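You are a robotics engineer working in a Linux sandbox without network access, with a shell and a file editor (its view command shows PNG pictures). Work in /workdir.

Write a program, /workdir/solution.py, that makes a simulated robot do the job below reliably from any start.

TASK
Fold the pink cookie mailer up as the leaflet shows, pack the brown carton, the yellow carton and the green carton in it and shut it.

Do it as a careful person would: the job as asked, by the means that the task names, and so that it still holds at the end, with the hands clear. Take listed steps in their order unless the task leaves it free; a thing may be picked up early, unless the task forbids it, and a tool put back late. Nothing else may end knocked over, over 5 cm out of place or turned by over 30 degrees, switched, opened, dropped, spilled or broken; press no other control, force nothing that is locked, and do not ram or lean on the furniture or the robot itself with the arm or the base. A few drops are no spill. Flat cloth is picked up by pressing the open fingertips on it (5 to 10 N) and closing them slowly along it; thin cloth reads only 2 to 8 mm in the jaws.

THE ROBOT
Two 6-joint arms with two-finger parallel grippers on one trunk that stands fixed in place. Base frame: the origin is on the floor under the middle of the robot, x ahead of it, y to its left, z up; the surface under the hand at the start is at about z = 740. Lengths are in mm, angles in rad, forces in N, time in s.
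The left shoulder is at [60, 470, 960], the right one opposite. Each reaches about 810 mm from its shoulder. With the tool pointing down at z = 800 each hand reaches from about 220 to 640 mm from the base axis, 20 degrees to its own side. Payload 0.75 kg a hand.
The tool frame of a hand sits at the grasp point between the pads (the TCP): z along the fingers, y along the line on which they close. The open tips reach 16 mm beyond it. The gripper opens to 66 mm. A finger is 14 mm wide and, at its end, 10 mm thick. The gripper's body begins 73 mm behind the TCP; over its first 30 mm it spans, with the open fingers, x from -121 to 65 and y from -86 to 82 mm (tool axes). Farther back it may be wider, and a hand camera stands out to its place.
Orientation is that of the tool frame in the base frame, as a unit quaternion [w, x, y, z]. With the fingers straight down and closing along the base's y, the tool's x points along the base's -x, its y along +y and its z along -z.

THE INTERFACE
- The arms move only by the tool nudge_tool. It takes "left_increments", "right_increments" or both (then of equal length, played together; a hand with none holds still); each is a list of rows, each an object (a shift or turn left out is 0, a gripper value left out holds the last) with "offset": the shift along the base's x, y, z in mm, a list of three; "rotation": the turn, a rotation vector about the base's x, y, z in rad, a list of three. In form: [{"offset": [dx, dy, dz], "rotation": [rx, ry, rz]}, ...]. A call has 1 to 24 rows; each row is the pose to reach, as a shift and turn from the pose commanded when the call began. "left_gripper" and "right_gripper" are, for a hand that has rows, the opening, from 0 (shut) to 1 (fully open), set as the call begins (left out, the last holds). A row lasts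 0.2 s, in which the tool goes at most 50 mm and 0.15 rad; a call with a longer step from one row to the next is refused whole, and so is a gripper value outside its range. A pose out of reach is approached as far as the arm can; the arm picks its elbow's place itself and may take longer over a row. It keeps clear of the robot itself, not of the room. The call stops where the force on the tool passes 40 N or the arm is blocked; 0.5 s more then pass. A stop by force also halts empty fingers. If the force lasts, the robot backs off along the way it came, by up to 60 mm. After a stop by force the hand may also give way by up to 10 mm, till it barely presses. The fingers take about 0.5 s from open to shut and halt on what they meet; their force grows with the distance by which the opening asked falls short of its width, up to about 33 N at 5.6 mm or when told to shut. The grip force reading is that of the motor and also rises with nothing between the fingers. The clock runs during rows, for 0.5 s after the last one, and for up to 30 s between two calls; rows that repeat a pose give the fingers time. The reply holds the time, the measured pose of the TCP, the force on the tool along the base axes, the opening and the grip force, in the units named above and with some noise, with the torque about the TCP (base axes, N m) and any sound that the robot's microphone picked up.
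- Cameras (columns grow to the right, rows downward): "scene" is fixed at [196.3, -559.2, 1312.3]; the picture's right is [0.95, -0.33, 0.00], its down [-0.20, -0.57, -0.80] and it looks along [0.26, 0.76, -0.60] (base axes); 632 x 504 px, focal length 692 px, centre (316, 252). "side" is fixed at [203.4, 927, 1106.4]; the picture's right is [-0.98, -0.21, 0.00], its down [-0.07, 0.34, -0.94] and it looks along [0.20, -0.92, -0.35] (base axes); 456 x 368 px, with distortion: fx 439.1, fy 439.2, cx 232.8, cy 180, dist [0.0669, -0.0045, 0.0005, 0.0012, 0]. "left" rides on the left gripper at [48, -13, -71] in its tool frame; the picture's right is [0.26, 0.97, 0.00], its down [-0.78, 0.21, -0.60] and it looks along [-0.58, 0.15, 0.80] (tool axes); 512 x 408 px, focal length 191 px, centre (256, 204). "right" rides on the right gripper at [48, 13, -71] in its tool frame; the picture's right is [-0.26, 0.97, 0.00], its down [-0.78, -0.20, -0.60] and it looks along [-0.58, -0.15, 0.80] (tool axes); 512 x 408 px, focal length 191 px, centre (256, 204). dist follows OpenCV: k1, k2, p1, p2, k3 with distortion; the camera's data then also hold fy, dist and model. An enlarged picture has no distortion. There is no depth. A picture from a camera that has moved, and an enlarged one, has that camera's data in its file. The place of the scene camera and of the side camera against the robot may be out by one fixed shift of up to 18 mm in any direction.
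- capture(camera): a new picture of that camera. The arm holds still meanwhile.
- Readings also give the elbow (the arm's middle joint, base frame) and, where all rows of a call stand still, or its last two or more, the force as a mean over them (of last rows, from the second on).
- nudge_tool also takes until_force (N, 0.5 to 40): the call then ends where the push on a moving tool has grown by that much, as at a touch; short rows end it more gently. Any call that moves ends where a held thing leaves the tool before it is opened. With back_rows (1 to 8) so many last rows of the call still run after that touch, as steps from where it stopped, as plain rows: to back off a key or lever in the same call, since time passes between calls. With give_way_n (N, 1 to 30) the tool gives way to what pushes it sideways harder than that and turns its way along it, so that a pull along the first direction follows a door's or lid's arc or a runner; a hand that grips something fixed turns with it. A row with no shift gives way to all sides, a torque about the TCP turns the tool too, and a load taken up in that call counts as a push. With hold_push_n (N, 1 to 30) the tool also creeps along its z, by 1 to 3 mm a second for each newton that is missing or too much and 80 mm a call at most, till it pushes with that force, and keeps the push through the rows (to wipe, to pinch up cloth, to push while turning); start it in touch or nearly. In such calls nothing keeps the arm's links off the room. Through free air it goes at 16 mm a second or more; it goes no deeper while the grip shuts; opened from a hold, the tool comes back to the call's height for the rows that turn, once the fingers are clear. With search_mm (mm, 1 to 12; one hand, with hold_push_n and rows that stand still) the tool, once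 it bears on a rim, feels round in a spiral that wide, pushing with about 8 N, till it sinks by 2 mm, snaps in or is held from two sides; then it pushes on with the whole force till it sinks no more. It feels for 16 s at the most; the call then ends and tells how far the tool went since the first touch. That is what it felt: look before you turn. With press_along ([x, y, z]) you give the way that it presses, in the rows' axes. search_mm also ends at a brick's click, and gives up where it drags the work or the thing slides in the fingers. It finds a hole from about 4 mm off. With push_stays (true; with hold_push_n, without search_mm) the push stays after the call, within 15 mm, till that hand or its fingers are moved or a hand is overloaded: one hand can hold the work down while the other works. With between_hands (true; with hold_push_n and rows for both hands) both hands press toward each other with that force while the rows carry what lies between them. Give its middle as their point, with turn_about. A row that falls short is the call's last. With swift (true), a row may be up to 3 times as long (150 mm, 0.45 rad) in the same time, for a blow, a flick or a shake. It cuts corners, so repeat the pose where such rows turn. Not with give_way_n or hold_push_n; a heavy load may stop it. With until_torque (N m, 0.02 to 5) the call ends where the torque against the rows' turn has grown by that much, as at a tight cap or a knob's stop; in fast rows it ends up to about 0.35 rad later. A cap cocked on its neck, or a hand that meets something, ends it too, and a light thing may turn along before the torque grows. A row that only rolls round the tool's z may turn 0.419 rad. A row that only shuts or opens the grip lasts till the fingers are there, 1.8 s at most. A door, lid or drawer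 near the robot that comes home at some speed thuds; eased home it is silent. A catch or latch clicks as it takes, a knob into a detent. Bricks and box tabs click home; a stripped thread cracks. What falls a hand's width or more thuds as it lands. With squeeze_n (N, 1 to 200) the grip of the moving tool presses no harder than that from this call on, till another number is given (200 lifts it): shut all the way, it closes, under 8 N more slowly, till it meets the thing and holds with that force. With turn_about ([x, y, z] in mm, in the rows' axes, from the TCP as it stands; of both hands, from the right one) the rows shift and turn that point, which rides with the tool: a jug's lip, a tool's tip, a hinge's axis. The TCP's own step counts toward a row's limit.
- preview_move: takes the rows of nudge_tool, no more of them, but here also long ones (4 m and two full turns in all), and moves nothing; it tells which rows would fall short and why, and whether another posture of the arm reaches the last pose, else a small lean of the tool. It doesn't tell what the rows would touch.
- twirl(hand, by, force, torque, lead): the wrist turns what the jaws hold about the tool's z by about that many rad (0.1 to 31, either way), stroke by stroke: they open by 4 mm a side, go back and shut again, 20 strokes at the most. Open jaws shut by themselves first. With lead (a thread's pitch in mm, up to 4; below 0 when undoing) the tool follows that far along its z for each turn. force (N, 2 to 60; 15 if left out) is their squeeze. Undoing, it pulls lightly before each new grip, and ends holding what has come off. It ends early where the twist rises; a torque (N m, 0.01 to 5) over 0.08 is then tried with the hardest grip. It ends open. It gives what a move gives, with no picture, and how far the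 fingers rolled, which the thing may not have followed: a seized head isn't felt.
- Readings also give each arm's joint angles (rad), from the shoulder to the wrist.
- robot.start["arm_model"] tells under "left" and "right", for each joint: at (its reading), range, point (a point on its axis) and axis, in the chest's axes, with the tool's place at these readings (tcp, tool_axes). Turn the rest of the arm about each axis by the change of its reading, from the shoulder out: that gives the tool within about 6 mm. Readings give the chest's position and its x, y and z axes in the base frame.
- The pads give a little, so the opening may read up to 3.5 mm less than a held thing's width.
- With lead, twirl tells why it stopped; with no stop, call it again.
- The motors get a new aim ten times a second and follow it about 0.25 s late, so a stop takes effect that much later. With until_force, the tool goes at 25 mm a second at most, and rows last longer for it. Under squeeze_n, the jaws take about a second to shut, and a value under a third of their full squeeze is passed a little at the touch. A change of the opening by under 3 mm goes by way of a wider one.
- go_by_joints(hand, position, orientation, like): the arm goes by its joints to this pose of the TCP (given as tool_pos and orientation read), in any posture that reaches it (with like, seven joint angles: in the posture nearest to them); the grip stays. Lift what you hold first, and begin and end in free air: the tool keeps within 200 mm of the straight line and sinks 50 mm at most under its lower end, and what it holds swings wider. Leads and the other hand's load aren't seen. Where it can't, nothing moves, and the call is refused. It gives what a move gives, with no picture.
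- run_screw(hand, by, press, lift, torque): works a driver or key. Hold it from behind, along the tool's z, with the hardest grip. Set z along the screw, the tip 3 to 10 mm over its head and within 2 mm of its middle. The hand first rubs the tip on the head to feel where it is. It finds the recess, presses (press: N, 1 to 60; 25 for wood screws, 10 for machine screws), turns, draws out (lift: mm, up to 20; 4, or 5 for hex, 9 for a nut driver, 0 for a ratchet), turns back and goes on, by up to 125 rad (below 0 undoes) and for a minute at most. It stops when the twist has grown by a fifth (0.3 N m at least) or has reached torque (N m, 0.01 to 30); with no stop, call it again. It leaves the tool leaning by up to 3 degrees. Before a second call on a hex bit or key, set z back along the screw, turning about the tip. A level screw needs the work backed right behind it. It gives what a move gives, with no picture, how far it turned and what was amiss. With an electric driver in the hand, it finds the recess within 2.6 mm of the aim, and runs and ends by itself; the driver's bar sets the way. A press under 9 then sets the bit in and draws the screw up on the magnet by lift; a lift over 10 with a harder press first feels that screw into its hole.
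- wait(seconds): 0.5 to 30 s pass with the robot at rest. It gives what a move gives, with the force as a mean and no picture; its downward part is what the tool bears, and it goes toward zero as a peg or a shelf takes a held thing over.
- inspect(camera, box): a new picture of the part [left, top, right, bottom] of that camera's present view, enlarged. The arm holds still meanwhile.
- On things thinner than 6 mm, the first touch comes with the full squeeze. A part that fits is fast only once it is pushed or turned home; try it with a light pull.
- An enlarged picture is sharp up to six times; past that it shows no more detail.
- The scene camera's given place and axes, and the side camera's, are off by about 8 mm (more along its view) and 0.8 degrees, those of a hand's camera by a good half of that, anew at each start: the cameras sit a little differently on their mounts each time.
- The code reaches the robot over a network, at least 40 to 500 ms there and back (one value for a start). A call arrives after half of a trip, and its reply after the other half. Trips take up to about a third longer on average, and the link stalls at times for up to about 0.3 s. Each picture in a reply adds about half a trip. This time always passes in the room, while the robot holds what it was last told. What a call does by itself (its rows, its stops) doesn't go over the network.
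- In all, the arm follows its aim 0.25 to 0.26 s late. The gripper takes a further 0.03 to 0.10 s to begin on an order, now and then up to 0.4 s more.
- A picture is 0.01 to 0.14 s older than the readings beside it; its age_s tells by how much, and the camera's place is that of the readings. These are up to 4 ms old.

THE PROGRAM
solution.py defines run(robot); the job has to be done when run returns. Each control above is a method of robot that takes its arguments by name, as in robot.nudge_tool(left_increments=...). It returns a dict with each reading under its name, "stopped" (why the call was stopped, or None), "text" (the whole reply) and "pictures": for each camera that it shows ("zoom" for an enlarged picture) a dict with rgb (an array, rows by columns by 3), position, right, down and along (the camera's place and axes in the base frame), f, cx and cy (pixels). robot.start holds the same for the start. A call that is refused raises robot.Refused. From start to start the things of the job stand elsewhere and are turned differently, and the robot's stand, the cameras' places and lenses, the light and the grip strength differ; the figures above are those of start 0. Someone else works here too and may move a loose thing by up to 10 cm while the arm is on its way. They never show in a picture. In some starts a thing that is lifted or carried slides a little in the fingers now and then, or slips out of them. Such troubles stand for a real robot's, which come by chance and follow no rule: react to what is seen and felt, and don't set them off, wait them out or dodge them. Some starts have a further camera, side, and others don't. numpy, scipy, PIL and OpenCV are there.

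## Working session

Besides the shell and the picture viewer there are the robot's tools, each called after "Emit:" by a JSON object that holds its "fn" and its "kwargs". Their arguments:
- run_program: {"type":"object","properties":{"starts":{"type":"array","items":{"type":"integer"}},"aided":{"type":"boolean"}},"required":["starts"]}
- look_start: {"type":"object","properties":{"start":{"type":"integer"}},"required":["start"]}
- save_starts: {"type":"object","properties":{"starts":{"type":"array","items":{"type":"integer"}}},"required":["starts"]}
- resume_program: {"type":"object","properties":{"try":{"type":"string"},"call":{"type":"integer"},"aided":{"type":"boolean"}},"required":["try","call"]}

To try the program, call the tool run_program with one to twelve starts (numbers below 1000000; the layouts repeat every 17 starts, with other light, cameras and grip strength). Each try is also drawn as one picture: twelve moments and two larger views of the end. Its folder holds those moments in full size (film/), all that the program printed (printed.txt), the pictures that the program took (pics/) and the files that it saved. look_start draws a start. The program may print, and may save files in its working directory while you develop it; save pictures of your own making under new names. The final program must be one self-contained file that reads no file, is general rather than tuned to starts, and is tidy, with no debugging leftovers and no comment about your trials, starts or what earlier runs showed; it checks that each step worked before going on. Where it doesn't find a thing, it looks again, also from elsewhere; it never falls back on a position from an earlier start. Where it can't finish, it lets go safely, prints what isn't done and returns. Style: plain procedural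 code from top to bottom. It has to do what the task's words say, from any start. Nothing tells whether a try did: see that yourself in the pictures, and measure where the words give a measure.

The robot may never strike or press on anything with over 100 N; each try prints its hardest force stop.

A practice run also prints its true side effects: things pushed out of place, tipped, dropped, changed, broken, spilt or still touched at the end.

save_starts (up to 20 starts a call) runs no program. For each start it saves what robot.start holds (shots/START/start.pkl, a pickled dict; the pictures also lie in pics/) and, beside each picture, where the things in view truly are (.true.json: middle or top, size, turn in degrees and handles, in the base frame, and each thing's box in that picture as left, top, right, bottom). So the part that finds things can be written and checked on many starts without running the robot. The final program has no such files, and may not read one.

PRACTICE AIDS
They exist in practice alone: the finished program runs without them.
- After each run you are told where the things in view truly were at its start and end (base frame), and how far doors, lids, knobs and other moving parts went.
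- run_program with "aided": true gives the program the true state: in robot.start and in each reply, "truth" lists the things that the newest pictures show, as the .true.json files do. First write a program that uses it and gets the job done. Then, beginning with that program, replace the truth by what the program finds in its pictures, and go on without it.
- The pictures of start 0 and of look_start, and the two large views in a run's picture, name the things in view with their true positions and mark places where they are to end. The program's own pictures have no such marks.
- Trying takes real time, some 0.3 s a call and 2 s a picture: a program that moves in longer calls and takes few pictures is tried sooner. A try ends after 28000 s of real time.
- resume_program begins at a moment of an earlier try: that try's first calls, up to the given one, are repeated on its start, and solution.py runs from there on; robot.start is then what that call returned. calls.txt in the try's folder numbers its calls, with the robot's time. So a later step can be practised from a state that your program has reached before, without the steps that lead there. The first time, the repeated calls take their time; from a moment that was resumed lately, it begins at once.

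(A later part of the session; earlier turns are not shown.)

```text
truly, at the start (base frame, mm): pink cookie mailer middle [336.0, 144.0, 741.0], turned -115.0 degrees; brown carton middle [392.0, -70.0, 754.0], turned -112.0 degrees; pink cookie mailer inside top [340.0, 142.0, 743.0], turned -115.0 degrees; yellow carton middle [255.0, -121.0, 754.0], turned 94.0 degrees; green carton middle [455.0, -194.0, 754.0], turned 18.0 degrees; pink cookie mailer front wall middle [263.0, 178.0, 741.0], turned to 0.0 degrees (shut 90.0, open 0.0); pink cookie mailer right inner wall middle [258.0, -25.0, 741.0], turned to -0.0 degrees (shut 90.0, open 0.0); yellow flower disc middle [288.0, -336.0, 760.0], turned -90.0 degrees; orange star disc middle [368.0, -336.0, 760.0], turned -90.0 degrees; pink cookie mailer right wall top middle [271.0, 3.0, 741.0], turned to -0.0 degrees (shut 90.0, open 0.0); pink cookie mailer right back ear middle [361.0, 9.0, 741.0], turned to 0.0 degrees (shut 90.0, open 0.0); pink cookie mailer left front ear middle [311.0, 279.0, 741.0], turned to -0.0 degrees (shut 90.0, open 0.0); pink cookie mailer back wall middle [409.0, 110.0, 741.0], turned to -0.0 degrees (shut 90.0, open 0.0); pink cookie mailer left outer wall middle [387.0, 255.0, 741.0], turned to -0.0 degrees (shut 90.0, open 0.0); wooden disc rest middle [368.0, -336.0, 749.0], turned -90.0 degrees; pink cookie mailer right lid wing middle [438.0, -16.0, 741.0], turned to 0.0 degrees (shut 90.0, open 0.0)
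truly, at the end (base frame, mm): pink cookie mailer middle [381.0, 16.0, 741.0], turned -91.0 degrees; brown carton middle [551.0, -255.0, 754.0], turned -90.0 degrees; pink cookie mailer inside top [385.0, 16.0, 743.0], turned -91.0 degrees; yellow carton middle [289.0, -255.0, 754.0], turned 90.0 degrees; green carton middle [456.0, -257.0, 754.0], turned 90.0 degrees; pink cookie mailer right lid wing middle [442.0, -88.0, 849.0], turned to 0.3 degrees (shut 90.0, open 0.0); pink cookie mailer left lid wing middle [445.0, 118.0, 849.0], turned to 0.5 degrees (shut 90.0, open 0.0); pink cookie mailer tuck flap middle [447.0, 15.0, 924.0], turned to 0.6 degrees (shut 90.0, open 0.0); pink cookie mailer left inner wall middle [382.0, 120.0, 805.0], turned to 71.2 degrees (shut 90.0, open 0.0); pink cookie mailer left wall top middle [383.0, 145.0, 791.0], turned to 33.3 degrees (shut 90.0, open 0.0); pink cookie mailer right front ear middle [348.0, -73.0, 771.0], turned to 91.4 degrees (shut 90.0, open 0.0); pink cookie mailer left front ear middle [351.0, 107.0, 771.0], turned to 87.7 degrees (shut 90.0, open 0.0); pink cookie mailer lid middle [444.0, 15.0, 849.0], turned to 5.4 degrees (shut 90.0, open 0.0); pink cookie mailer left outer wall middle [382.0, 127.0, 764.0], turned to 51.8 degrees (shut 90.0, open 0.0); pink cookie mailer right back ear middle [413.0, -76.0, 772.0], turned to 87.4 degrees (shut 90.0, open 0.0); pink cookie mailer left back ear middle [416.0, 107.0, 772.0], turned to 84.4 degrees (shut 90.0, open 0.0)
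truly, parts that move: pink cookie mailer front wall turns from 90 (shut) to 0 (open) degrees: 0 at the start, -21.3 to 143.6 on the way, 85.6 at the end; pink cookie mailer right inner wall turns from 90 (shut) to 0 (open) degrees: -0 at the start, -0 to 1.9 on the way, 1.3 at the end; pink cookie mailer right wall top turns from 90 (shut) to 0 (open) degrees: -0 at the start, -0.3 to 2.3 on the way, 1.2 at the end; pink cookie mailer right back ear turns from 90 (shut) to 0 (open) degrees: 0 at the start, -6.4 to 151 on the way, 87.4 at the end; pink cookie mailer left front ear turns from 90 (shut) to 0 (open) degrees: -0 at the start, -15 to 150.7 on the way, 87.7 at the end; pink cookie mailer back wall turns from 90 (shut) to 0 (open) degrees: -0 at the start, -0 to 87 on the way, 81.5 at the end; pink cookie mailer left outer wall turns from 90 (shut) to 0 (open) degrees: -0 at the start, -0.2 to 90.5 on the way, 51.8 at the end; pink cookie mailer right lid wing turns from 90 (shut) to 0 (open) degrees: 0 at the start, 0 to 0.5 on the way, 0.3 at the end
vary 150 15
cal 46 118.2 [337.6 146.3 -24.4] ['scene', 'side'] off [1.6 2.3] 0.6
113 t257  [338 146 -24] > slide_blank
132 t298  [321 138  21] > rfb
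206 t472 front=40 back=73 lid=6 [393  21   6] > crease_front
224 t521 front=86 [413  25  16] > fold_ears left
254 t594 back=76 lfe=90 lbe=86 [378  20   0] > fold_ears right
283 t664 rfe=93 rbe=89 [375  22   0] > shut_side left
   323 track True li 57/67
323 t740 lfe=85 lbe=81 lo=52 lt=40 li=57 rt=4 [380  22   0] > shut_side left
   334 track True li 56/67
   STOP 341 t786 roll_side:1649<shut_side:1685 l tip[-1.9 55.7 64.2] 
shut_side: stopped in row 15 (left hand): the force on the tool passed its limit at 40 N (the readings are from after the stop); the commanded pose is now the measured one
   354 track True lt 43/33 li 60/71
354 t806 lt=43 li=60 [384  19  -1] > shut_side left
   STOP 372 t848 roll_side:1649<shut_side:1685 l tip[-2.1 52.2 64.8] 
shut_side: stopped in row 15 (left hand): the force on the tool passed its limit at 40 N (the readings are from after the stop); the commanded pose is now the measured one
385 t867 back=81 lt=40 rfe=89 [384  20   0] > shut_side left
END 385 t867 real 21:45+1599 pics 118 cpu 16 | front=86 back=81 lid=6 lfe=85 lbe=83 lo=53 lt=40 li=63 rfe=89 rbe=90 rt=4 [383.5  19.7  -0.5]

start 15: the program ran to its end; ended at 782 s after 386 calls; force stops 2, the hardest at 40 N; side effects: none; picture: runs/104_start15/film.png
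truly, at the start (base frame, mm): pink cookie mailer middle [301.0, 122.0, 741.0], turned -79.0 degrees; brown carton middle [436.0, -82.0, 754.0], turned 89.0 degrees; pink cookie mailer inside top [305.0, 123.0, 743.0], turned -79.0 degrees; yellow carton middle [402.0, -206.0, 754.0], turned 61.0 degrees; green carton middle [568.0, -25.0, 754.0], turned -26.0 degrees; pink cookie mailer right inner wall middle [335.0, -61.0, 741.0], turned to -0.0 degrees (shut 90.0, open 0.0); pink cookie mailer right wall top middle [329.0, -30.0, 741.0], turned to -0.0 degrees (shut 90.0, open 0.0); pink cookie mailer right outer wall middle [323.0, 2.0, 741.0], turned to -0.0 degrees (shut 90.0, open 0.0); pink cookie mailer right back ear middle [399.0, 26.0, 741.0], turned to 0.0 degrees (shut 90.0, open 0.0); pink cookie mailer right lid wing middle [477.0, 51.0, 741.0], turned to 0.0 degrees (shut 90.0, open 0.0); pink cookie mailer right front ear middle [244.0, -3.0, 741.0], turned to -0.0 degrees (shut 90.0, open 0.0); orange star disc middle [368.0, -336.0, 760.0], turned -90.0 degrees; blue clover disc middle [448.0, -336.0, 760.0], turned -90.0 degrees; wooden disc rest middle [368.0, -336.0, 749.0], turned -90.0 degrees; yellow flower disc middle [288.0, -336.0, 760.0], turned -90.0 degrees; pink cookie mailer front wall middle [222.0, 107.0, 741.0], turned to 0.0 degrees (shut 90.0, open 0.0)
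truly, at the end (base frame, mm): pink cookie mailer middle [372.0, 16.0, 741.0], turned -90.0 degrees; brown carton middle [492.0, -254.0, 754.0], turned 90.0 degrees; pink cookie mailer inside top [376.0, 16.0, 743.0], turned -90.0 degrees; yellow carton middle [403.0, -256.0, 754.0], turned 89.0 degrees; green carton middle [309.0, -252.0, 754.0], turned 90.0 degrees; pink cookie mailer left inner wall middle [372.0, 121.0, 806.0], turned to 70.9 degrees (shut 90.0, open 0.0); pink cookie mailer left lid wing middle [442.0, 119.0, 848.0], turned to 0.6 degrees (shut 90.0, open 0.0); pink cookie mailer right lid wing middle [442.0, -87.0, 848.0], turned to 0.4 degrees (shut 90.0, open 0.0); pink cookie mailer tuck flap middle [456.0, 16.0, 922.0], turned to 0.5 degrees (shut 90.0, open 0.0); pink cookie mailer left wall top middle [372.0, 146.0, 791.0], turned to 32.8 degrees (shut 90.0, open 0.0); pink cookie mailer left front ear middle [340.0, 109.0, 771.0], turned to 83.6 degrees (shut 90.0, open 0.0); pink cookie mailer right front ear middle [340.0, -73.0, 771.0], turned to 92.5 degrees (shut 90.0, open 0.0); pink cookie mailer lid middle [442.0, 16.0, 848.0], turned to -0.0 degrees (shut 90.0, open 0.0); pink cookie mailer left outer wall middle [372.0, 128.0, 764.0], turned to 51.6 degrees (shut 90.0, open 0.0); pink cookie mailer left back ear middle [406.0, 109.0, 773.0], turned to 82.4 degrees (shut 90.0, open 0.0); pink cookie mailer right back ear middle [406.0, -75.0, 773.0], turned to 85.0 degrees (shut 90.0, open 0.0)
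truly, parts that move: pink cookie mailer right inner wall turns from 90 (shut) to 0 (open) degrees: -0 at the start, -0 to 1.9 on the way, 1.3 at the end; pink cookie mailer right wall top turns from 90 (shut) to 0 (open) degrees: -0 at the start, -0.3 to 2.3 on the way, 1.3 at the end; pink cookie mailer right outer wall turns from 90 (shut) to 0 (open) degrees: -0 at the start, -2.2 to 5.1 on the way, 0.8 at the end; pink cookie mailer right back ear turns from 90 (shut) to 0 (open) degrees: 0 at the start, -4.3 to 147.8 on the way, 85 at the end; pink cookie mailer right lid wing turns from 90 (shut) to 0 (open) degrees: 0 at the start, 0 to 0.5 on the way, 0.4 at the end; pink cookie mailer right front ear turns from 90 (shut) to 0 (open) degrees: -0 at the start, -14.4 to 159.7 on the way, 92.5 at the end; pink cookie mailer front wall turns from 90 (shut) to 0 (open) degrees: 0 at the start, -13.6 to 143.3 on the way, 85.4 at the end; pink cookie mailer left inner wall turns from 90 (shut) to 0 (open) degrees: -0 at the start, -0.1 to 123.3 on the way, 70.9 at the end
vary 146 25
cal 45 99.4 [307.3 126.1  11.1] ['scene', 'side'] off [6.3 4.1] 0.1
112 t233  [307 126  11] > slide_blank
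131 t265  [318 133  24] > rfb
204 t427 front=38 back=72 [392  22   7] > crease_front
   222 track True lfe -1/-16 FIX
222 t471 front=85 lfe=-16 [409  25  15] > fold_ears left
251 t534 back=76 lfe=85 lbe=83 [377  21   0] > fold_ears right
280 t597 rfe=93 rbe=86 rt=7 [377  17  -1] > shut_side left
   322 track True lt 52/32 FIX li 50/71 FIX
322 t665 lo=48 lt=32 li=71 [375  23   1] > shut_side left
   STOP 342 t710 roll_side:1649<shut_side:1685 l tip[-0.  56.9 64.1] 
shut_side: stopped in row 15 (left hand): the force on the tool passed its limit at 40 N (the readings are from after the stop); the commanded pose is now the measured one
355 t727 lo=52 lt=37 li=67 [383  20   0] > shut_side left
   STOP 373 t764 roll_side:1649<shut_side:1685 l tip[-1.5 49.5 64.9] 
shut_side: stopped in row 15 (left hand): the force on the tool passed its limit at 40 N (the readings are from after the stop); the commanded pose is now the measured one
386 t781 back=80 [379  21   0] > shut_side left
END 386 t781 real 21:45+1490 pics 118 cpu 19 | front=85 back=80 lfe=83 lbe=81 lo=52 lt=39 li=65 rfe=93 rbe=86 rt=6 [379.   21.1   0.5]
```

```bash
cd /workdir; awk '/==== shut_side left/{c++} c==1' runs/104_start4/trace.txt | cut -c1-200 | sed -n 12,50p; grep -n "^def " dev/st3.py dev/st4.py dev/st5.py | head -60
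```

```text
296 t690 roll_side:1643<shut_side:1685 r tip[-53.4 -46.2  62. ] err[-2.1 -1.2 -1.5] F[ 3.2  3.4 -3.2] w2.8 
297 t692 roll_side:1644<shut_side:1685 l tip[  3.6 195.7  28.4] err[ 1.8  3.8 -1.7] F[-3.4  5.5  3.2] w0.0 
298 t695 roll_side:1645<shut_side:1685 l tip[  2.4 180.3  32.7] err[ 0.6  4.  -2.2] F[ 0.5  3.3 -3.5] w0.0 r tip[-50.7 -38.2  33.9] err[ 0.5 -1.7  0.5] F[-2.7 -7.3  3.1] w2.9 
299 t700 roll_side:1646<shut_side:1685 l tip[-0.9 91.2 88.1] err[5.5 5.4 1.5] F[-0.2  7.5  3. ] w0.0 
300 t702 roll_side:1648<shut_side:1685 l tip[ -4.6 112.7  87.7] err[1.9 0.5 0.7] F[ 3.6 -5.6  2.5] w52.1 
301 t706 roll_side:1649<shut_side:1685 l tip[-1.  74.5 17.9] err[-0.3  0.3 -0. ] F[-3.5  2.5  2.4] w52.5 
302 t708 click_side:1657<shut_side:1686 l tip[-0.2 80.7 17.3] err[-0.1  0.6 -2.7] F[ 2.5 -5.8 -2.3] w36.8 
303 t709 click_side:1657<shut_side:1686 l tip[-1.2 85.7 19.3] err[-1.   0.5 -3.7] F[ 4.5 -7.7 -1.9] w23.9 
304 t711 click_side:1657<shut_side:1686 l tip[-0.1 92.3 19.9] err[ 0.2  3.  -6.1] F[ 3.2 -3.  -3.8] w9.7 
305 t713 click_side:1659<shut_side:1686 l tip[-2.9 94.1 17.1] err[-2.6  4.8 -8.8] F[ 2.4 -2.   6.9] w8.7 
306 t714 click_side:1661<shut_side:1686 l tip[-2.7 93.7 17.2] err[-2.4  4.4 -8.8] F[ 5.2 -5.3 14.1] w9.0 
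307 t716 click_side:1661<shut_side:1686 l tip[-3.  94.  16.7] err[-2.7  4.7 -9.3] F[ 6.  -5.9 14.8] w9.1 
308 t718 click_side:1661<shut_side:1686 l tip[-2.7 94.1 16.8] err[-2.4  4.7 -9.1] F[ 3.  -4.  11.1] w9.2 
309 t719 click_side:1663<shut_side:1686 l tip[-1.5 91.1 20.8] err[-1.2  1.9 -3.1] F[-1.4 -1.3 -3.2] w40.5 
310 t721 click_side:1664<shut_side:1686 l tip[-11.1  91.1  95.4] err[-0.8  1.8 -4.6] F[-0.6  1.  -2.9] w40.5 
311 t722 press_side:1671<shut_side:1689 l tip[-2.7 91.5 78.5] err[ 0.6  3.3 -1.5] F[-2.3  3.9  0.6] w0.0 
312 t725 press_side:1672<shut_side:1689 l tip[-1.  87.7 67. ] err[ 2.  -0.3  5. ] F[ 1.1 -1.2 15.7] w0.0 
313 t726 press_side:1673<shut_side:1689 l tip[-1.3 88.9 65.5] err[1.8 0.8 3.5] F[ 2.5 -2.4 23.6] w0.0 
314 t728 press_side:1674<shut_side:1689 l tip[-2.5 90.2 98. ] err[ 0.8  1.9 -3.9] F[ 0.8  0.8 -3.3] w0.0 
315 t730 press_side:1675<shut_side:1689 l tip[ -3.6 178.  138.7] err[-0.4 -0.1 -3.3] F[ 3.5 -4.2  0.2] w0.0 
316 t732 unpinch:1374<shut_side:1690 r tip[-51.6 -33.7  33.7] err[-0.5  2.7  0.3] F[ 1.6  2.4 -0.6] w50.4 
317 t733 unpinch:1375<shut_side:1690 r tip[-51.5 -65.8  85.4] err[-0.3 -2.  -1.4] F[ 3.1  3.9 -2.3] w50.4 
318 t735 unpinch:1376<shut_side:1690 r tip[ -51.4 -133.1  136.1] err[-0.3  0.7 -0.7] F[ 2.3  3.7 -1.3] w50.4 
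319 t740 look:1179 l tip[-49.7 104.8 217.5] err[-0.9 -0.2 -2.7] F[ 3.8 -2.8  0.4] w65.2 r tip[ -47.4 -105.   220. ] err[0.9 1.  1.1] F[ 0.6 -1.9 -2.7] w65.9 
      true [379.9  20.7   0.6]
      TRUE lid=5 lfe=88 lbe=83 lo=52 lt=31 li=67 rfe=92 rbe=88
      front=86 back=77 lid=6 lfe=85 lbe=81 lo=52 lt=40 li=57 rfe=91 rbe=90 rt=4 [379.7  22.4   0.2]
dev/st3.py:1:def grasped(h,wall=90):
dev/st3.py:3:def TS(h,vv,z,t=0,fz=0,fw=0,u=2): return C(V(u,SIDE[h]*vv,z),ori(h,fw,t,-(180-2*min(t,45))),f=-Z*fz)
dev/st3.py:4:def side_wall2(h,pivot=213,tilt=10,fw=0):
dev/st3.py:20:def cornered(h,w,out=0,fz=0):
dev/st3.py:22:def corner(h,w):
dev/st3.py:27:def side_click(h,fw=-12):
dev/st3.py:35:def top_press(h,fw=-12):
dev/st4.py:1:def side_grip(h,out=0,fz=0):
dev/st4.py:3:def hold_side(h):
dev/st4.py:5:def free_side(h):
dev/st4.py:7:def lid_frame(w,l):
dev/st4.py:10:def lid_now(): return wall_now('back wall',86),wall_now('lid',0)
dev/st4.py:11:def tuck(h,top=120,wait=5):
dev/st4.py:21:def pincer(h,n,v,z,w,lean_=62):
dev/st4.py:24:def tuck2(h,width=6,wait=10):
dev/st4.py:32:def wing(h,width=14,wait=5):
dev/st4.py:40:def guide(h,z=0,fz=0):
dev/st4.py:42:def shut(h):
dev/st4.py:55:def backstop(h,out=0): return C(V(-53-10.5-out,SIDE[h]*45,38),ori(h,0,42,90))
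dev/st4.py:56:def tuck3(h,wait=10):
dev/st4.py:62:def stopper(h,out=0): return C(V(-53-10-out,SIDE[h]*12,34),rz(SIDE[h]*18)@ori(h,0,62,-90))
dev/st4.py:63:def fork(h,e,w,fw,back=90,out=0,press=0,a=30):
dev/st4.py:68:def shut2(h):
dev/st5.py:1:def pick(name,h='right',pitch=-18):
dev/st5.py:10:def place(v,h='right',pitch=-18):
dev/st5.py:17:def nudge(name,d,h='right'):
dev/st5.py:21:def pack():
dev/st5.py:25:def rear(h,out=0,f=0): return C(V(56+10+out,SIDE[h]*20,26),rz(-SIDE[h]*22)@ori(h,0,54,-90),f=V(-f,0,0))
dev/st5.py:26:def astride(h,e,t,al=34,at=30,back=88,out=0,press=0,push=0,fw=None,w=None):
dev/st5.py:33:def shut3(h):
dev/st5.py:43:def shut4(h):
dev/st5.py:59:def tipc(R,d): return V(7*np.sign(d@R[:,0]),9.7*np.sign(d@R[:,1]),14)
dev/st5.py:60:def lid_down(h):
dev/st5.py:70:def rear2(h,out=0,f=0):
dev/st5.py:72:def tuck_in(h,a=33):
dev/st5.py:86:def press_lid(h):
```

```bash
cd /workdir && cat dev/st3.py | cut -c1-260; grep -l "click" runs/*/printed.txt | tail -20 | tr '\n' ' '
```

```text
def grasped(h,wall=90):
    Q=ry(wall-90); return C(V(-51.4,0,1.35)+Q@V(0,SIDE[h]*getattr(g,'pv',55),g.grip),Q@ori(h,0,getattr(g,'pl',20),90))
def TS(h,vv,z,t=0,fz=0,fw=0,u=2): return C(V(u,SIDE[h]*vv,z),ori(h,fw,t,-(180-2*min(t,45))),f=-Z*fz)
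def side_wall2(h,pivot=213,tilt=10,fw=0):
    s=SIDE[h]; o=OTHER[h]; g.what='side'; S=h[0].upper(); near=((0,60*s,40),130)
    def T(vv,z,t=0,fz=0): return TS(h,vv,z,t,fz,fw*(1-t/45),2+fw*.7*(1-t/45)*min(z,60)/60)
    def roll(k): return tilted(lambda:grasped(o),s*k,-s*pivot)
    def A(b,r,t): return T(93+r*cos(b),1+r*sin(b),t)
    goj(h,T(265,90,45),grip=0)
    go(o,[roll(k) for k in np.linspace(0,tilt,4)],step=10,free=False); see('tilted')
    go(h,[T(240,35,45),T(192,30,45)],step=15)
    rows({h:line(T(192,30,45),A(22,90,45),n=8),o:[roll(k) for k in np.linspace(tilt,0,9)[1:]]},free=False); see('down')
    g.ang_path=lambda k:{'outer'+S:min(90,25+80*k)}
    go(h,[A(*w) for w in ((40,88,45),(55,88,45),(70,88,30),(85,88,12),(95,86,0))],step=8,free=False); see('swept',*near)
    need(g.T[h+' outer wall']['now']>72,'outer wall'); g.ang['top'+S]=80
    go(h,line(T(86,87),T(112,87),n=3),grip=52,step=50,free=False); see('open',*near)
    go(h,[T(95,86),T(82,76),T(74,60)],step=8,free=False); see('roll',*near)
    g.ang['inner'+S]=80
    go(h,[T(74,18)],step=8,free=False); see('down',*near); show(h); save('rolled'+S)
def cornered(h,w,out=0,fz=0):
    Q=ry(90-w); R=Q@ori(h,0,55,-90); return C(V(51.4,0,1.35)+Q@V(-23,SIDE[h]*80,22)-R[:,2]*out,R,f=-Z*fz)
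def corner(h,w):
    g.what='corner'; goj(h,cornered(h,w,70),grip=66); go(h,cornered(h,w,25),step=15); settle(h); go(h,cornered(h,w),step=8); see('at corner')
    go(h,[cornered(h,w)],grip=0,squeeze_n=20,free=False); show(h,'corner')
    g.ang_path=lambda k:{'back':w+(88-w)*k}
    go(h,[cornered(h,b,0,2) for b in np.linspace(w,92,6)],step=6,free=False); see('upright'); show(h)
def side_click(h,fw=-12):
    s=SIDE[h]; S=h[0].upper(); near=((0,60*s,40),130); g.ang['inner'+S]=100
    def T(vv,z,fz=0): return TS(h,vv,z,0,fz,fw,0)
    def step(w,*t,**kw): r=go(h,T(*t),grip=w,step=3,free=False,**kw); see('%d %s'%(w,t),*near); show(h); return 'click' in r['text']
    step(36,80,20); step(22,85,23); step(0,89,26); go(h,T(89,26,17),step=3,free=False)
    for n in (15,12,9):
        if step(0,89,26,17,squeeze_n=n): break
    go(h,[T(89,24)],grip=40,squeeze_n=200,free=False); see('let go',*near); go(h,TS(h,89,85,0,0,fw,-10))
def top_press(h,fw=-12):
    g.what='top'
    def T(z,fz=0): return TS(h,88,z,0,fz,fw,-3)
    go(h,T(80),grip=0); go(h,T(66),step=5)
    for f in (12,22): go(h,[T(62),T(62,f)],step=4,free=False); see('top %d'%f,(0,60*SIDE[h],40),130); show(h)
    go(h,[T(63),T(100)],step=10,free=False)
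runs/066_start12/printed.txt runs/087_start12/printed.txt runs/089_start12/printed.txt 
```

```bash
cd /workdir && ls runs | tr '\n' ' ' | tail -c 700; echo; for r in 085 086 087 088 089; do echo "--- $r"; ls -d runs/${r}_* ; tail -c 1500 runs/${r}_*/solution.py | tail -8 | cut -c1-250; done 2>/dev/null | head -70
```

```text
rt12 063_start12 064_start12 065_start12 066_start12 067_start12 068_start12 069_start12 070_start12 071_start12 072_start12 073_start12 074_start12 075_start12 076_start12 077_start12 078_start12 079_start12 080_start12 081_start12 082_start12 083_start12 084_start12 085_start12 086_start12 087_start12 088_start12 089_start12 090_start12 091_start12 092_start12 093_start12 094_start12 095_start12 096_start12 097_start12 098_start12 099_start12 100_start12 101_start12 102_start0 102_start12 102_start8 102_start9 103_start0 103_start1 103_start12 103_start13 103_start16 103_start7 103_start8 103_start9 104_start0 104_start12 104_start13 104_start15 104_start4 104_start5 104_start8 104_start9 
--- 085
runs/085_start12
    for n in (18,15,12,9):
        if step(0,89,26,17,squeeze_n=n): break
    go(h,[T(89,24)],grip=40,squeeze_n=200,free=False); see('let go',*near)
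def main(robot):
    load(robot,'/workdir/runs/081_start12/state_corner.pkl'); g.leaf=600
    go('right',cornered('right',93,0,6),step=4,free=False); see('upright'); show('right')
    side_click('left'); go('left',TS('left',89,100,0,0,-12,-10))
    go('right',[cornered('right',88)],grip=66,squeeze_n=200,free=False); go('right',cornered('right',86,70),step=12); refind(); save('sideL')
--- 086
runs/086_start12
    def T(z,fz=0): return TS(h,88,z,0,fz,fw,-3)
    go(h,T(80),grip=0); go(h,T(66),step=5)
    for f in (12,22): go(h,[T(62),T(62,f)],step=4,free=False); see('top %d'%f,(0,60*SIDE[h],40),130); show(h)
    go(h,[T(63),T(100)],step=10,free=False)
def main(robot):
    load(robot,'/workdir/runs/085_start12/state_sideL.pkl'); g.leaf=600; see('start'); frame(); need(g.T['left wall top']['now']>75,'replay')
    top_press('left'); away('left'); g.pv=40; g.pl=27; g.pz=35; pinch_front2('left'); seat('left'); carry('left',lambda:grasped('left'),375,20,0); see('carried'); save('carried')
    side_wall2('right',93,15,-12); side_click('right'); top_press('right'); away('right'); unpinch('left'); away('left'); refind(); save('sideR')
--- 087
runs/087_start12
    g.what='top'
    def T(z,fz=0): return TS(h,88,z,0,fz,fw,-3)
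    go(h,T(80),grip=0); go(h,T(66),step=5)
    for f in (12,22): go(h,[T(62),T(62,f)],step=4,free=False); see('top %d'%f,(0,60*SIDE[h],40),130); show(h)
    go(h,[T(63),T(100)],step=10,free=False)
def main(robot):
    load(robot,'/workdir/runs/086_start12/state_carried.pkl'); g.leaf=600
    side_wall2('right',93,15,-12); side_click('right'); need(g.T['right wall top']['now']>75,'latch'); top_press('right'); away('right'); unpinch('left'); away('left'); refind(); save('sideR')
--- 088
runs/088_start12
        g.ang[name]=b; go(h,T(*w),step=7,free=False); see(str(w),*near)
    g.ang[name]=150
    go(h,line(T(23,56),T(width,54,width+1.5),n=3),grip=width+1.5,step=50,free=False); see('squeezed',*near); show(h); call('wait',seconds=wait)
    go(h,line(T(width,54,width+1.5),T(33,60),n=3),grip=66,step=50,free=False); g.ang[name]=88
    go(h,[T(33,90),T(30,170)],step=12,free=False); see('wing free',*near)
def main(robot):
    load(robot,'/workdir/runs/087_start12/state_sideR.pkl'); g.leaf=600; see('start'); frame(); need(g.T['right wall top']['now']>75,'replay'); g.ang.update(back=86,fearL=90,fearR=90,bearL=90,bearR=90,topL=90,topR=90,innerL=90,innerR=90)
    hold_side('right'); refind(); save('held'); tuck('left'); refind(); save('tuck'); tuck2('left'); refind(); save('tuck2'); wing('left'); save('wingL')
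--- 089
runs/089_start12
    go(h,line(T(23,56),T(width,54,width+1.5),n=3),grip=width+1.5,step=50,free=False); see('squeezed',*near); show(h); call('wait',seconds=wait)
    go(h,line(T(width,54,width+1.5),T(33,60),n=3),grip=66,step=50,free=False); g.ang[name]=88
    go(h,[T(33,90),T(30,170)],step=12,free=False); see('wing free',*near)
def main(robot):
    load(robot,'/workdir/runs/086_start12/state_carried.pkl'); g.leaf=600; A=globals()['angles']; S=globals()['show']; globals()['angles']=globals()['show']=lambda *a,**k:None
    side_wall2('right',93,15,-12); side_click('right'); need(g.T['right wall top']['now']>73,'latch'); top_press('right'); away('right'); unpinch('left'); away('left'); globals().update(angles=A,show=S); refind(); save('sideR')
    need(g.T['right wall top']['now']>75,'replay'); g.ang.update(back=86,fearL=90,fearR=90,bearL=90,bearR=90,topL=90,topR=90,innerL=90,innerR=90)
    g.only=('lid','tuck','back wall'); hold_side('right'); refind(); save('held'); tuck('left'); refind(); save('tuck'); tuck2('left'); refind(); save('tuck2'); wing('left'); save('wingL')
```

```bash
cd /workdir && cut -c1-230 runs/087_start12/printed.txt | tail -50
```

```text
256 tilted ANG bw=90 fw=90 lbe=89? lfe=89? liw=84 low=90 lwt=95 rbe=72 rfe=79 [370.0, 31.0, 765.0] 1.0 15
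259 down ANG bw=86 fw=89 lbe=89? lfe=89? liw=84 low=90 lwt=95 rbe=74 rfe=80 riw=11 row=25 rwt=12 [372.0, 26.0, 742.0] 1.0 0
262 swept ANG bw=86? fw=90 lbe=89 lfe=89? liw=84 low=90 lwt=95 rbe=90 rfe=90 riw=11 row=90 rwt=17 [371.0, 25.0, 741.0] 0.0 0
264 open ANG bw=86? fw=90 lbe=89 lfe=89? liw=84 low=90 lwt=95 rbe=89 rfe=89 riw=7 row=86 rwt=39 [371.0, 25.0, 741.0] 0.0 0
266 roll ANG bw=86? fw=90 lbe=89 lfe=89? liw=84 low=90 lwt=95 rbe=90 rfe=90 riw=9 row=90 rwt=86 [371.0, 25.0, 741.0] 0.0 0
268 down ANG bw=85 fw=90 lbe=89 lfe=89? liw=84 low=90 lwt=95 rbe=90 rfe=90 riw=43 row=90 rwt=97 [371.0, 25.0, 741.0] 0.0 0
268  r tip [ -2.8 -73.9  17.7] err [-2.2  0.  -0.3] F [-2.3 -2.9  2.2] w 52.3 0.6 
SAVED rolledR call 268 t 641.9
270 36 (80, 20) ANG bw=85 fw=90 lbe=89 lfe=89? liw=84 low=90 lwt=95 rbe=89 rfe=89 riw=53 row=90 rwt=97 [371.0, 24.0, 741.0] 0.0 0
270  r tip [ -2.  -79.2  18. ] err [-2.   0.8 -2. ] F [ 2.3  7.3 -2. ] w 36.1 1.1 
   > stopped in row 2 (right hand): the held thing left the tool; the commanded pose is now the measured one
273 22 (85, 23) ANG bw=86 fw=90 lbe=89 lfe=89? liw=85 low=90 lwt=95 rbe=89 rfe=89 riw=84 row=89 rwt=76 [371.0, 25.0, 742.0] 1.0 0
273  r tip [  1.2 -84.4  27.2] err [1.1 0.4 4.2] F [ 1.1  1.8 -0.6] w 22.2 1.2 
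275 0 (89, 26) ANG bw=86 fw=90 lbe=89 lfe=89? liw=85 low=90 lwt=94 rbe=90 rfe=90 riw=111 row=90 rwt=69 [374.0, 26.0, 742.0] 1.0 0
275  r tip [  5.  -88.1  29.2] err [4.9 0.8 3.2] F [ 3.4  4.3 -5.5] w 8.5 32.7 
278 0 (89, 26, 17) ANG bw=86 fw=90 lbe=89 lfe=89? liw=85 low=90 lwt=94 rbe=90 rfe=90 riw=110 row=90 rwt=70 [373.0, 26.0, 742.0] 1.0 0
278  r tip [  3.4 -89.5  27.6] err [ 3.3 -0.6  1.6] F [ 5.1  6.4 13.8] w 9.0 16.9 
280 0 (89, 26, 17) ANG bw=86 fw=90 lbe=89? lfe=89? liw=85 low=90 lwt=94 rbe=90 rfe=90 riw=109 row=90 rwt=72 [372.0, 25.0, 742.0] 1.0 0
280  r tip [  3.1 -89.8  27.4] err [ 3.1 -0.9  1.3] F [ 5.7  5.1 11.7] w 9.2 13.2 
282 0 (89, 26, 17) ANG bw=86 fw=90 lbe=89? lfe=89? liw=85 low=90 lwt=94 rbe=90 rfe=90 riw=105 row=90 rwt=75 [372.0, 25.0, 742.0] 1.0 0
282  r tip [  2.  -90.   27.1] err [ 2.  -1.1  1.1] F [ 2.9  2.3 10.1] w 9.3 10.5 
284 let go ANG bw=86 fw=90 lbe=89? lfe=89? liw=85 low=90 lwt=94 rbe=89 rfe=90 riw=103 row=90 rwt=76 [372.0, 25.0, 742.0] 1.0 0
   > heard: click
289 top 12 ANG bw=86? fw=90 lbe=89? lfe=89? liw=85 low=90 lwt=94 rbe=89 rfe=89 riw=98 row=90 rwt=81 [371.0, 24.0, 742.0] 0.0 0
289  r tip [ -3.5 -87.9  63.2] err [-0.6 -0.   1.2] F [2.7 2.3 7.5] w 0.0 24.8 
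291 top 22 ANG bw=86? fw=90 lbe=89? lfe=89? liw=85 low=90 lwt=94 rbe=89 rfe=89 riw=88 row=89 rwt=91 [371.0, 24.0, 742.0] 0.0 0
291  r tip [ -3.8 -88.3  62. ] err [-0.9 -0.5 -0. ] F [ 6.8 11.5 16.6] w 0.0 24.9 
297  ANG bw=86? fw=90? lbe=89? lfe=89? liw=85 low=90 lwt=94 rbe=89 rfe=89 riw=87 row=90 rwt=92 [371.0, 23.0, 741.0] 0.0 0
SAVED sideR call 297 t 676.3
```

```bash
cd /workdir && for r in 077 078 079 080 081 085; do echo "--- $r"; sed -n '/^def main/,$p' runs/${r}_*/solution.py | head -5 | cut -c1-260; grep -v "^ *$" runs/${r}_start12/printed.txt | grep "ANG\|click\|SAVED" | sed -e 's/rbe=[^ ]* //; s/rfe=[^ ]* //; s/\[3[0-9][0-9].*//' | cut -c1-120 | tail -12; done
```

```text
--- 077
def main(robot):
    load(robot,'/workdir/runs/076_start12/state_carried.pkl'); g.leaf=600
    side_wall2('left'); save('sideL')
188 down ANG bw=70 fw=90 lbe=86 lfe=87 liw=11 low=19 lwt=25 
190 (140, 14, 45) ANG bw=70? fw=91 lbe=86 lfe=87 liw=10 low=30 lwt=26 
192 (128, 26, 42) ANG bw=70? fw=91 lbe=86 lfe=87 liw=7 low=48 lwt=20 
194 (115, 38, 32) ANG bw=70? fw=91 lbe=86 lfe=88 liw=6 low=70 lwt=16 
196 (104, 44, 22) ANG bw=70? fw=93 lbe=89 lfe=89 liw=4 low=89 lwt=13 
SAVED underL call 196 t 529.7
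198 up ANG bw=70? fw=90 lbe=86 lfe=89 liw=5 low=80 lwt=16 
200 open ANG bw=70? fw=90 lbe=87 lfe=89 liw=5 low=85 lwt=16 
202 roll ANG bw=70 fw=90 lbe=99 lfe=90 liw=28 low=90 lwt=65 
204 down ANG bw=69 fw=90 lbe=88 lfe=89 liw=80 low=88 lwt=57 
SAVED rolledL call 204 t 541.3
206 abort ANG bw=69 fw=91 lbe=90 lfe=89 liw=102 low=89 lwt=49 
--- 078
def main(robot):
    load(robot,'/workdir/runs/077_start12/state_rolledL.pkl'); g.leaf=600
    side_click('left'); save('sideL')
206 shut 36 ANG bw=70 fw=91 lbe=86 lfe=87 liw=7 low=43 lwt=103 
208 shut 22 ANG bw=70 fw=91 lbe=86 lfe=87 liw=8 low=44 lwt=102 
210 shut 12 ANG bw=70 fw=90 lbe=86 lfe=87 liw=8 low=44 lwt=102 
212 shut 0 ANG bw=70 fw=90 lbe=86 lfe=87 liw=10 low=39 lwt=104 
SAVED shutL call 212 t 548.2
215 loose ANG bw=70? fw=90 lbe=86 lfe=87 liw=9 low=27 lwt=96 
218 push 5 ANG bw=70? fw=90 lbe=86 lfe=87 liw=3 low=31 lwt=63 
220 push 10 ANG bw=70? fw=90 lbe=86 lfe=87 liw=3 low=31 lwt=63 
223 free ANG bw=70 fw=90 lbe=86 lfe=87? liw=3 low=31? lwt=63? 
SAVED sideL call 223 t 561.9
--- 079
def main(robot):
    load(robot,'/workdir/runs/076_start12/state_carried.pkl'); g.leaf=600
    side_wall2('left'); side_click('left'); save('sideL')
201 down ANG bw=69 fw=91 lbe=89 lfe=89 liw=86 low=88 lwt=58 
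SAVED rolledL call 201 t 541.0
203 shut 36 ANG bw=69 fw=90 lbe=89 lfe=89 liw=96 low=88 lwt=53 
205 shut 22 ANG bw=69 fw=90 lbe=89 lfe=89 liw=111 low=89 lwt=49 
207 shut 12 ANG bw=68 fw=90 lbe=90 lfe=90 liw=122 low=90 lwt=49 
209 shut 0 ANG bw=68 fw=90 lbe=90 lfe=90 liw=124 low=90 lwt=54 
SAVED shutL call 209 t 548.8
212 loose ANG bw=68 fw=90 lbe=89 lfe=89 liw=112 low=89 lwt=40 
215 push 5 ANG bw=68 fw=90 lbe=89 lfe=89 liw=114 low=90 lwt=44 
217 push 10 ANG bw=68 fw=90 lbe=89 lfe=89 liw=114 low=90 lwt=45 
219 let go ANG bw=68 fw=90 lbe=89 lfe=89 liw=105 low=89 lwt=44 
SAVED sideL call 219 t 560.5
--- 080
def main(robot):
    load(robot,'/workdir/runs/076_start12/state_carried.pkl'); g.leaf=600
    side_wall2('left'); side_click('left'); save('sideL')
212 down ANG bw=68 fw=90 lbe=88 lfe=89 liw=74 low=87 lwt=61 
SAVED rolledL call 212 t 552.2
215 shut 36 ANG bw=68 fw=91 lbe=91 lfe=89 liw=92 low=89 lwt=54 
217 shut 22 ANG bw=68 fw=92 lbe=89 lfe=89 liw=108 low=89 lwt=51 
219 shut 12 ANG bw=68 fw=92 lbe=89 lfe=90 liw=116 low=90 lwt=53 
221 shut 0 ANG bw=67 fw=92 lbe=90 lfe=90 liw=124 low=90 lwt=54 
SAVED shutL call 221 t 561.5
224 push 5 ANG bw=67 fw=92 lbe=90 lfe=90 liw=123 low=90 lwt=54 
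226 push 12 ANG bw=66 fw=91 lbe=90 lfe=90 liw=123 low=90 lwt=54 
228 push 18 ANG bw=66 fw=91 lbe=90 lfe=90 liw=123 low=90 lwt=54 
230 let go ANG bw=66 fw=90 lbe=88 lfe=89 liw=97 low=88 lwt=46 
SAVED sideL call 230 t 569.5
--- 081
def main(robot):
    load(robot,'/workdir/runs/076_start12/state_carried.pkl'); g.leaf=600
    side_wall2('left'); go('left',TS('left',78,18,0,0,-12,0),grip=40,step=4,free=False)
    unpinch('right'); away('right'); refind(); save('caged'); corner('right',wall_now('back wall',68)); save('corner')
    side_click('left'); save('sideL')
SAVED caged call 203 t 545.6
210 at corner ANG bw=69? fw=89 lbe=89 lfe=89 liw=94 low=88 lwt=53 
213 upright ANG bw=82 fw=89? lbe=89 lfe=89 liw=91 low=88 lwt=56 rlw=8 
SAVED corner call 213 t 564.6
215 shut 22 ANG bw=83 fw=89? lbe=89 lfe=89 liw=98 low=89 lwt=68 rlw=6 
217 shut 0 ANG bw=84 fw=89? lbe=90 lfe=90 liw=112 low=90 lwt=68 rlw=5 
SAVED shutL call 217 t 568.4
220 push 5 ANG bw=84 fw=89? lbe=90 lfe=90 liw=111 low=90 lwt=69 rlw=5 
222 push 12 ANG bw=84 fw=89? lbe=90 lfe=90 liw=111 low=90 lwt=69 rlw=5 
224 push 18 ANG bw=84 fw=89? lbe=90 lfe=90 liw=109 low=90 lwt=71 rlw=5 
226 let go ANG bw=84 fw=89? lbe=89 lfe=89 liw=98 low=88 lwt=61 rlw=3 
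SAVED sideL call 226 t 576.9
--- 085
def main(robot):
    load(robot,'/workdir/runs/081_start12/state_corner.pkl'); g.leaf=600
    go('right',cornered('right',93,0,6),step=4,free=False); see('upright'); show('right')
    side_click('left'); go('left',TS('left',89,100,0,0,-12,-10))
    go('right',[cornered('right',88)],grip=66,squeeze_n=200,free=False); go('right',cornered('right',86,70),step=12); refind(); save('sideL')
215 upright ANG bw=89 fw=89? lbe=89 lfe=89 liw=88 low=88 lwt=59 
217 40 (79, 32) ANG bw=89? fw=89? lbe=89 lfe=89 liw=82 low=85 lwt=57 
219 22 (85, 30, 3) ANG bw=89? fw=89? lbe=89 lfe=89 liw=94 low=89 lwt=70 
221 0 (89, 28, 5) ANG bw=89? fw=89? lbe=90 lfe=90 liw=112 low=90 lwt=68 
223 0 (89, 26, 17) ANG bw=89? fw=89? lbe=90 lfe=90 liw=112 low=90 lwt=68 
225 0 (89, 26, 17) ANG bw=89? fw=89? lbe=90 lfe=90 liw=110 low=90 lwt=70 
227 0 (89, 26, 17) ANG bw=89? fw=89? lbe=90 lfe=90 liw=108 low=90 lwt=72 
229 0 (89, 26, 17) ANG bw=89? fw=89? lbe=90 lfe=90 liw=100 low=90 lwt=80 
231 0 (89, 26, 17) ANG bw=89? fw=89? lbe=90 lfe=90 liw=100 low=90 lwt=80 
233 let go ANG bw=89? fw=89? lbe=90 lfe=89 liw=100 low=90 lwt=79 
237  ANG bw=89? fw=89? lbe=90 lfe=89 liw=100 low=90 lwt=79 
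SAVED sideL call 237 t 589.3
```

```bash
cd /workdir && for s in 0 13 8; do grep "press_down\|scoop_front" runs/104_start$s/trace.txt | head -11 | tail -9 | sed -e 's/<raise_front_and_back:[0-9]*//; s/stopped in row/STOP/' | cut -c1-190; echo; done
```

```text
140 t314 press_down:1341 l tip[  8.6 -19.5  16.6] err[-3.6 -0.9 -1.7] F[-1.1  2.8  1.8] w0.2 
141 t316 press_down:1342 l tip[  7.6 -16.1   6.2] err[-4.6  2.4 -3.9] F[ 2.  -5.7 10.3] w0.2 
146 t323 scoop_front:1464 r tip[-85.9 -35.8  78.8] err[ 2.7 -0.3  2.7] F[-4.6 -3.9  1.2] w65.9 
147 t326 scoop_front:1465 r tip[-83.9 -35.4  14.5] err[0.7 0.2 1.3] F[-5.3 -4.9  1.2] w65.9 
148 t327 scoop_front:1466 r tip[-82.4 -35.7  11.1] err[ 1.1 -0.1  2. ] F[-4.6 -3.5  2.4] w65.9 
149 t328 settle:380<scoop_front:1467 r tip[-85.  -34.5   8.2] err[-1.4  1.  -1. ] F[-4.8 -3.6  2.1] w65.9 
150 t330 settle:380<scoop_front:1467 r tip[-83.  -36.5   6.8] err[ 0.5 -0.9 -2.4] F[-4.5 -3.6  2.3] w65.9 
151 t332 scoop_front:1469 r tip[-82.3 -37.9   5.1] err[ 1.2 -2.4 -2.2] F[2.9 2.5 7.8] w65.7 
152 t334 scoop_front:1470 l tip[  7.6 -16.4   6.3] err[-5.7  3.6 -3.8] F[ 8.6 -4.8 12.1] w0.2 r tip[-76.6 -37.8   5.5] err[ 0.  -2.3 -1.7] F[-5.5  3.4 21.5] w66.0 

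138 t250 press_down:1341 l tip[ 10.3 -17.2  16.9] err[-2.2  1.3 -1.3] F[-0.7  2.5  2.3] w0.0 
139 t252 press_down:1342 l tip[  8.1 -15.6   7.3] err[-4.3  2.9 -2.8] F[ 2.9 -6.6 13.3] w0.0 
144 t258 scoop_front:1464 r tip[-88.3 -35.9  77.4] err[ 0.4 -0.2  1.3] F[-4.4 -2.5 -0.1] w65.3 
145 t261 scoop_front:1465 r tip[-83.6 -35.2  13.7] err[1.  0.3 0.5] F[-3.6 -3.1  2.3] w65.3 
146 t262 scoop_front:1466 r tip[-83.5 -36.5   8.6] err[ 0.  -0.9 -0.5] F[-4.  -2.7  2.2] w65.3 
147 t263 scoop_front:1469 r tip[-83.4 -36.2   5.4] err[ 0.1 -0.6 -1.7] F[3.7 2.8 5.5] w66.0 
148 t266 scoop_front:1470 l tip[  8.  -14.8   7.5] err[-4.4  3.9 -2.6] F[ 8.6 -3.6 12.5] w0.0 r tip[-78.4 -36.8   4.7] err[-1.9 -1.2 -2.5] F[-7.4  4.  19. ] w66.0 
149 t267 scoop_front:1474 l tip[  6.4 -15.    9.9] err[-5.9  3.6 -0.3] F[-0.7  2.3  2.1] w0.0 r tip[-75.9 -38.    7.5] err[-31.9   2.7 -50.6] F[ 1.5 -0.3  0.1] w65.6 STOP 4 (left hand): the 
164 t293 press_down:1339 l tip[  7.9 -12.   74.2] err[-4.4  6.6 18.9] F[-2.   2.6  2.1] w0.1 

144 t301 press_down:1341 l tip[ 11.4 -19.8  18.8] err[-1.1 -1.3  0.6] F[-2.1  3.4  1.5] w0.0 
145 t303 press_down:1342 l tip[ 10.1 -17.1   7.8] err[-2.4  1.4 -2.4] F[ 1.3 -4.9 14. ] w0.0 
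150 t309 scoop_front:1464 r tip[-89.7 -34.4  76.2] err[-0.9  1.2  0. ] F[-5.4 -2.5  0.7] w65.5 
151 t312 scoop_front:1465 r tip[-84.9 -35.3  13.3] err[-0.3  0.2  0.1] F[-4.1 -1.6  0.7] w65.5 
152 t313 scoop_front:1466 r tip[-84.6 -35.5   8.8] err[-1.1  0.  -0.4] F[-5.6 -3.8  2.4] w65.5 
153 t314 scoop_front:1469 r tip[-84.2 -35.7   5.9] err[-0.7 -0.2 -1.3] F[-0.2  0.4  5.5] w65.9 
154 t316 scoop_front:1470 l tip[ 10.2 -18.7   8.8] err[-2.2  0.9 -1.4] F[10.8 -3.9 13.6] w0.0 r tip[-79.7 -35.2   4.4] err[-3.   0.3 -2.7] F[-9.2  1.8 18.6] w65.9 
155 t320 scoop_front:1474 l tip[ 10.8 -17.9   7.8] err[-1.6  1.6 -2.4] F[3.3 1.2 9.7] w0.0 r tip[-47.1 -37.2  57. ] err[-3.   3.4 -1.2] F[-12.6  -2.9   1. ] w65.9 
156 t323 scoop_front:1476 l tip[ 11.4 -18.3   7.9] err[-1.   1.3 -2.3] F[ 7.7 -1.2 12.3] w0.0 r tip[ -8.  -48.8  42.3] err[ 2.7 -1.3  1.1] F[-11.5  -3.4   3.5] w65.9 
```

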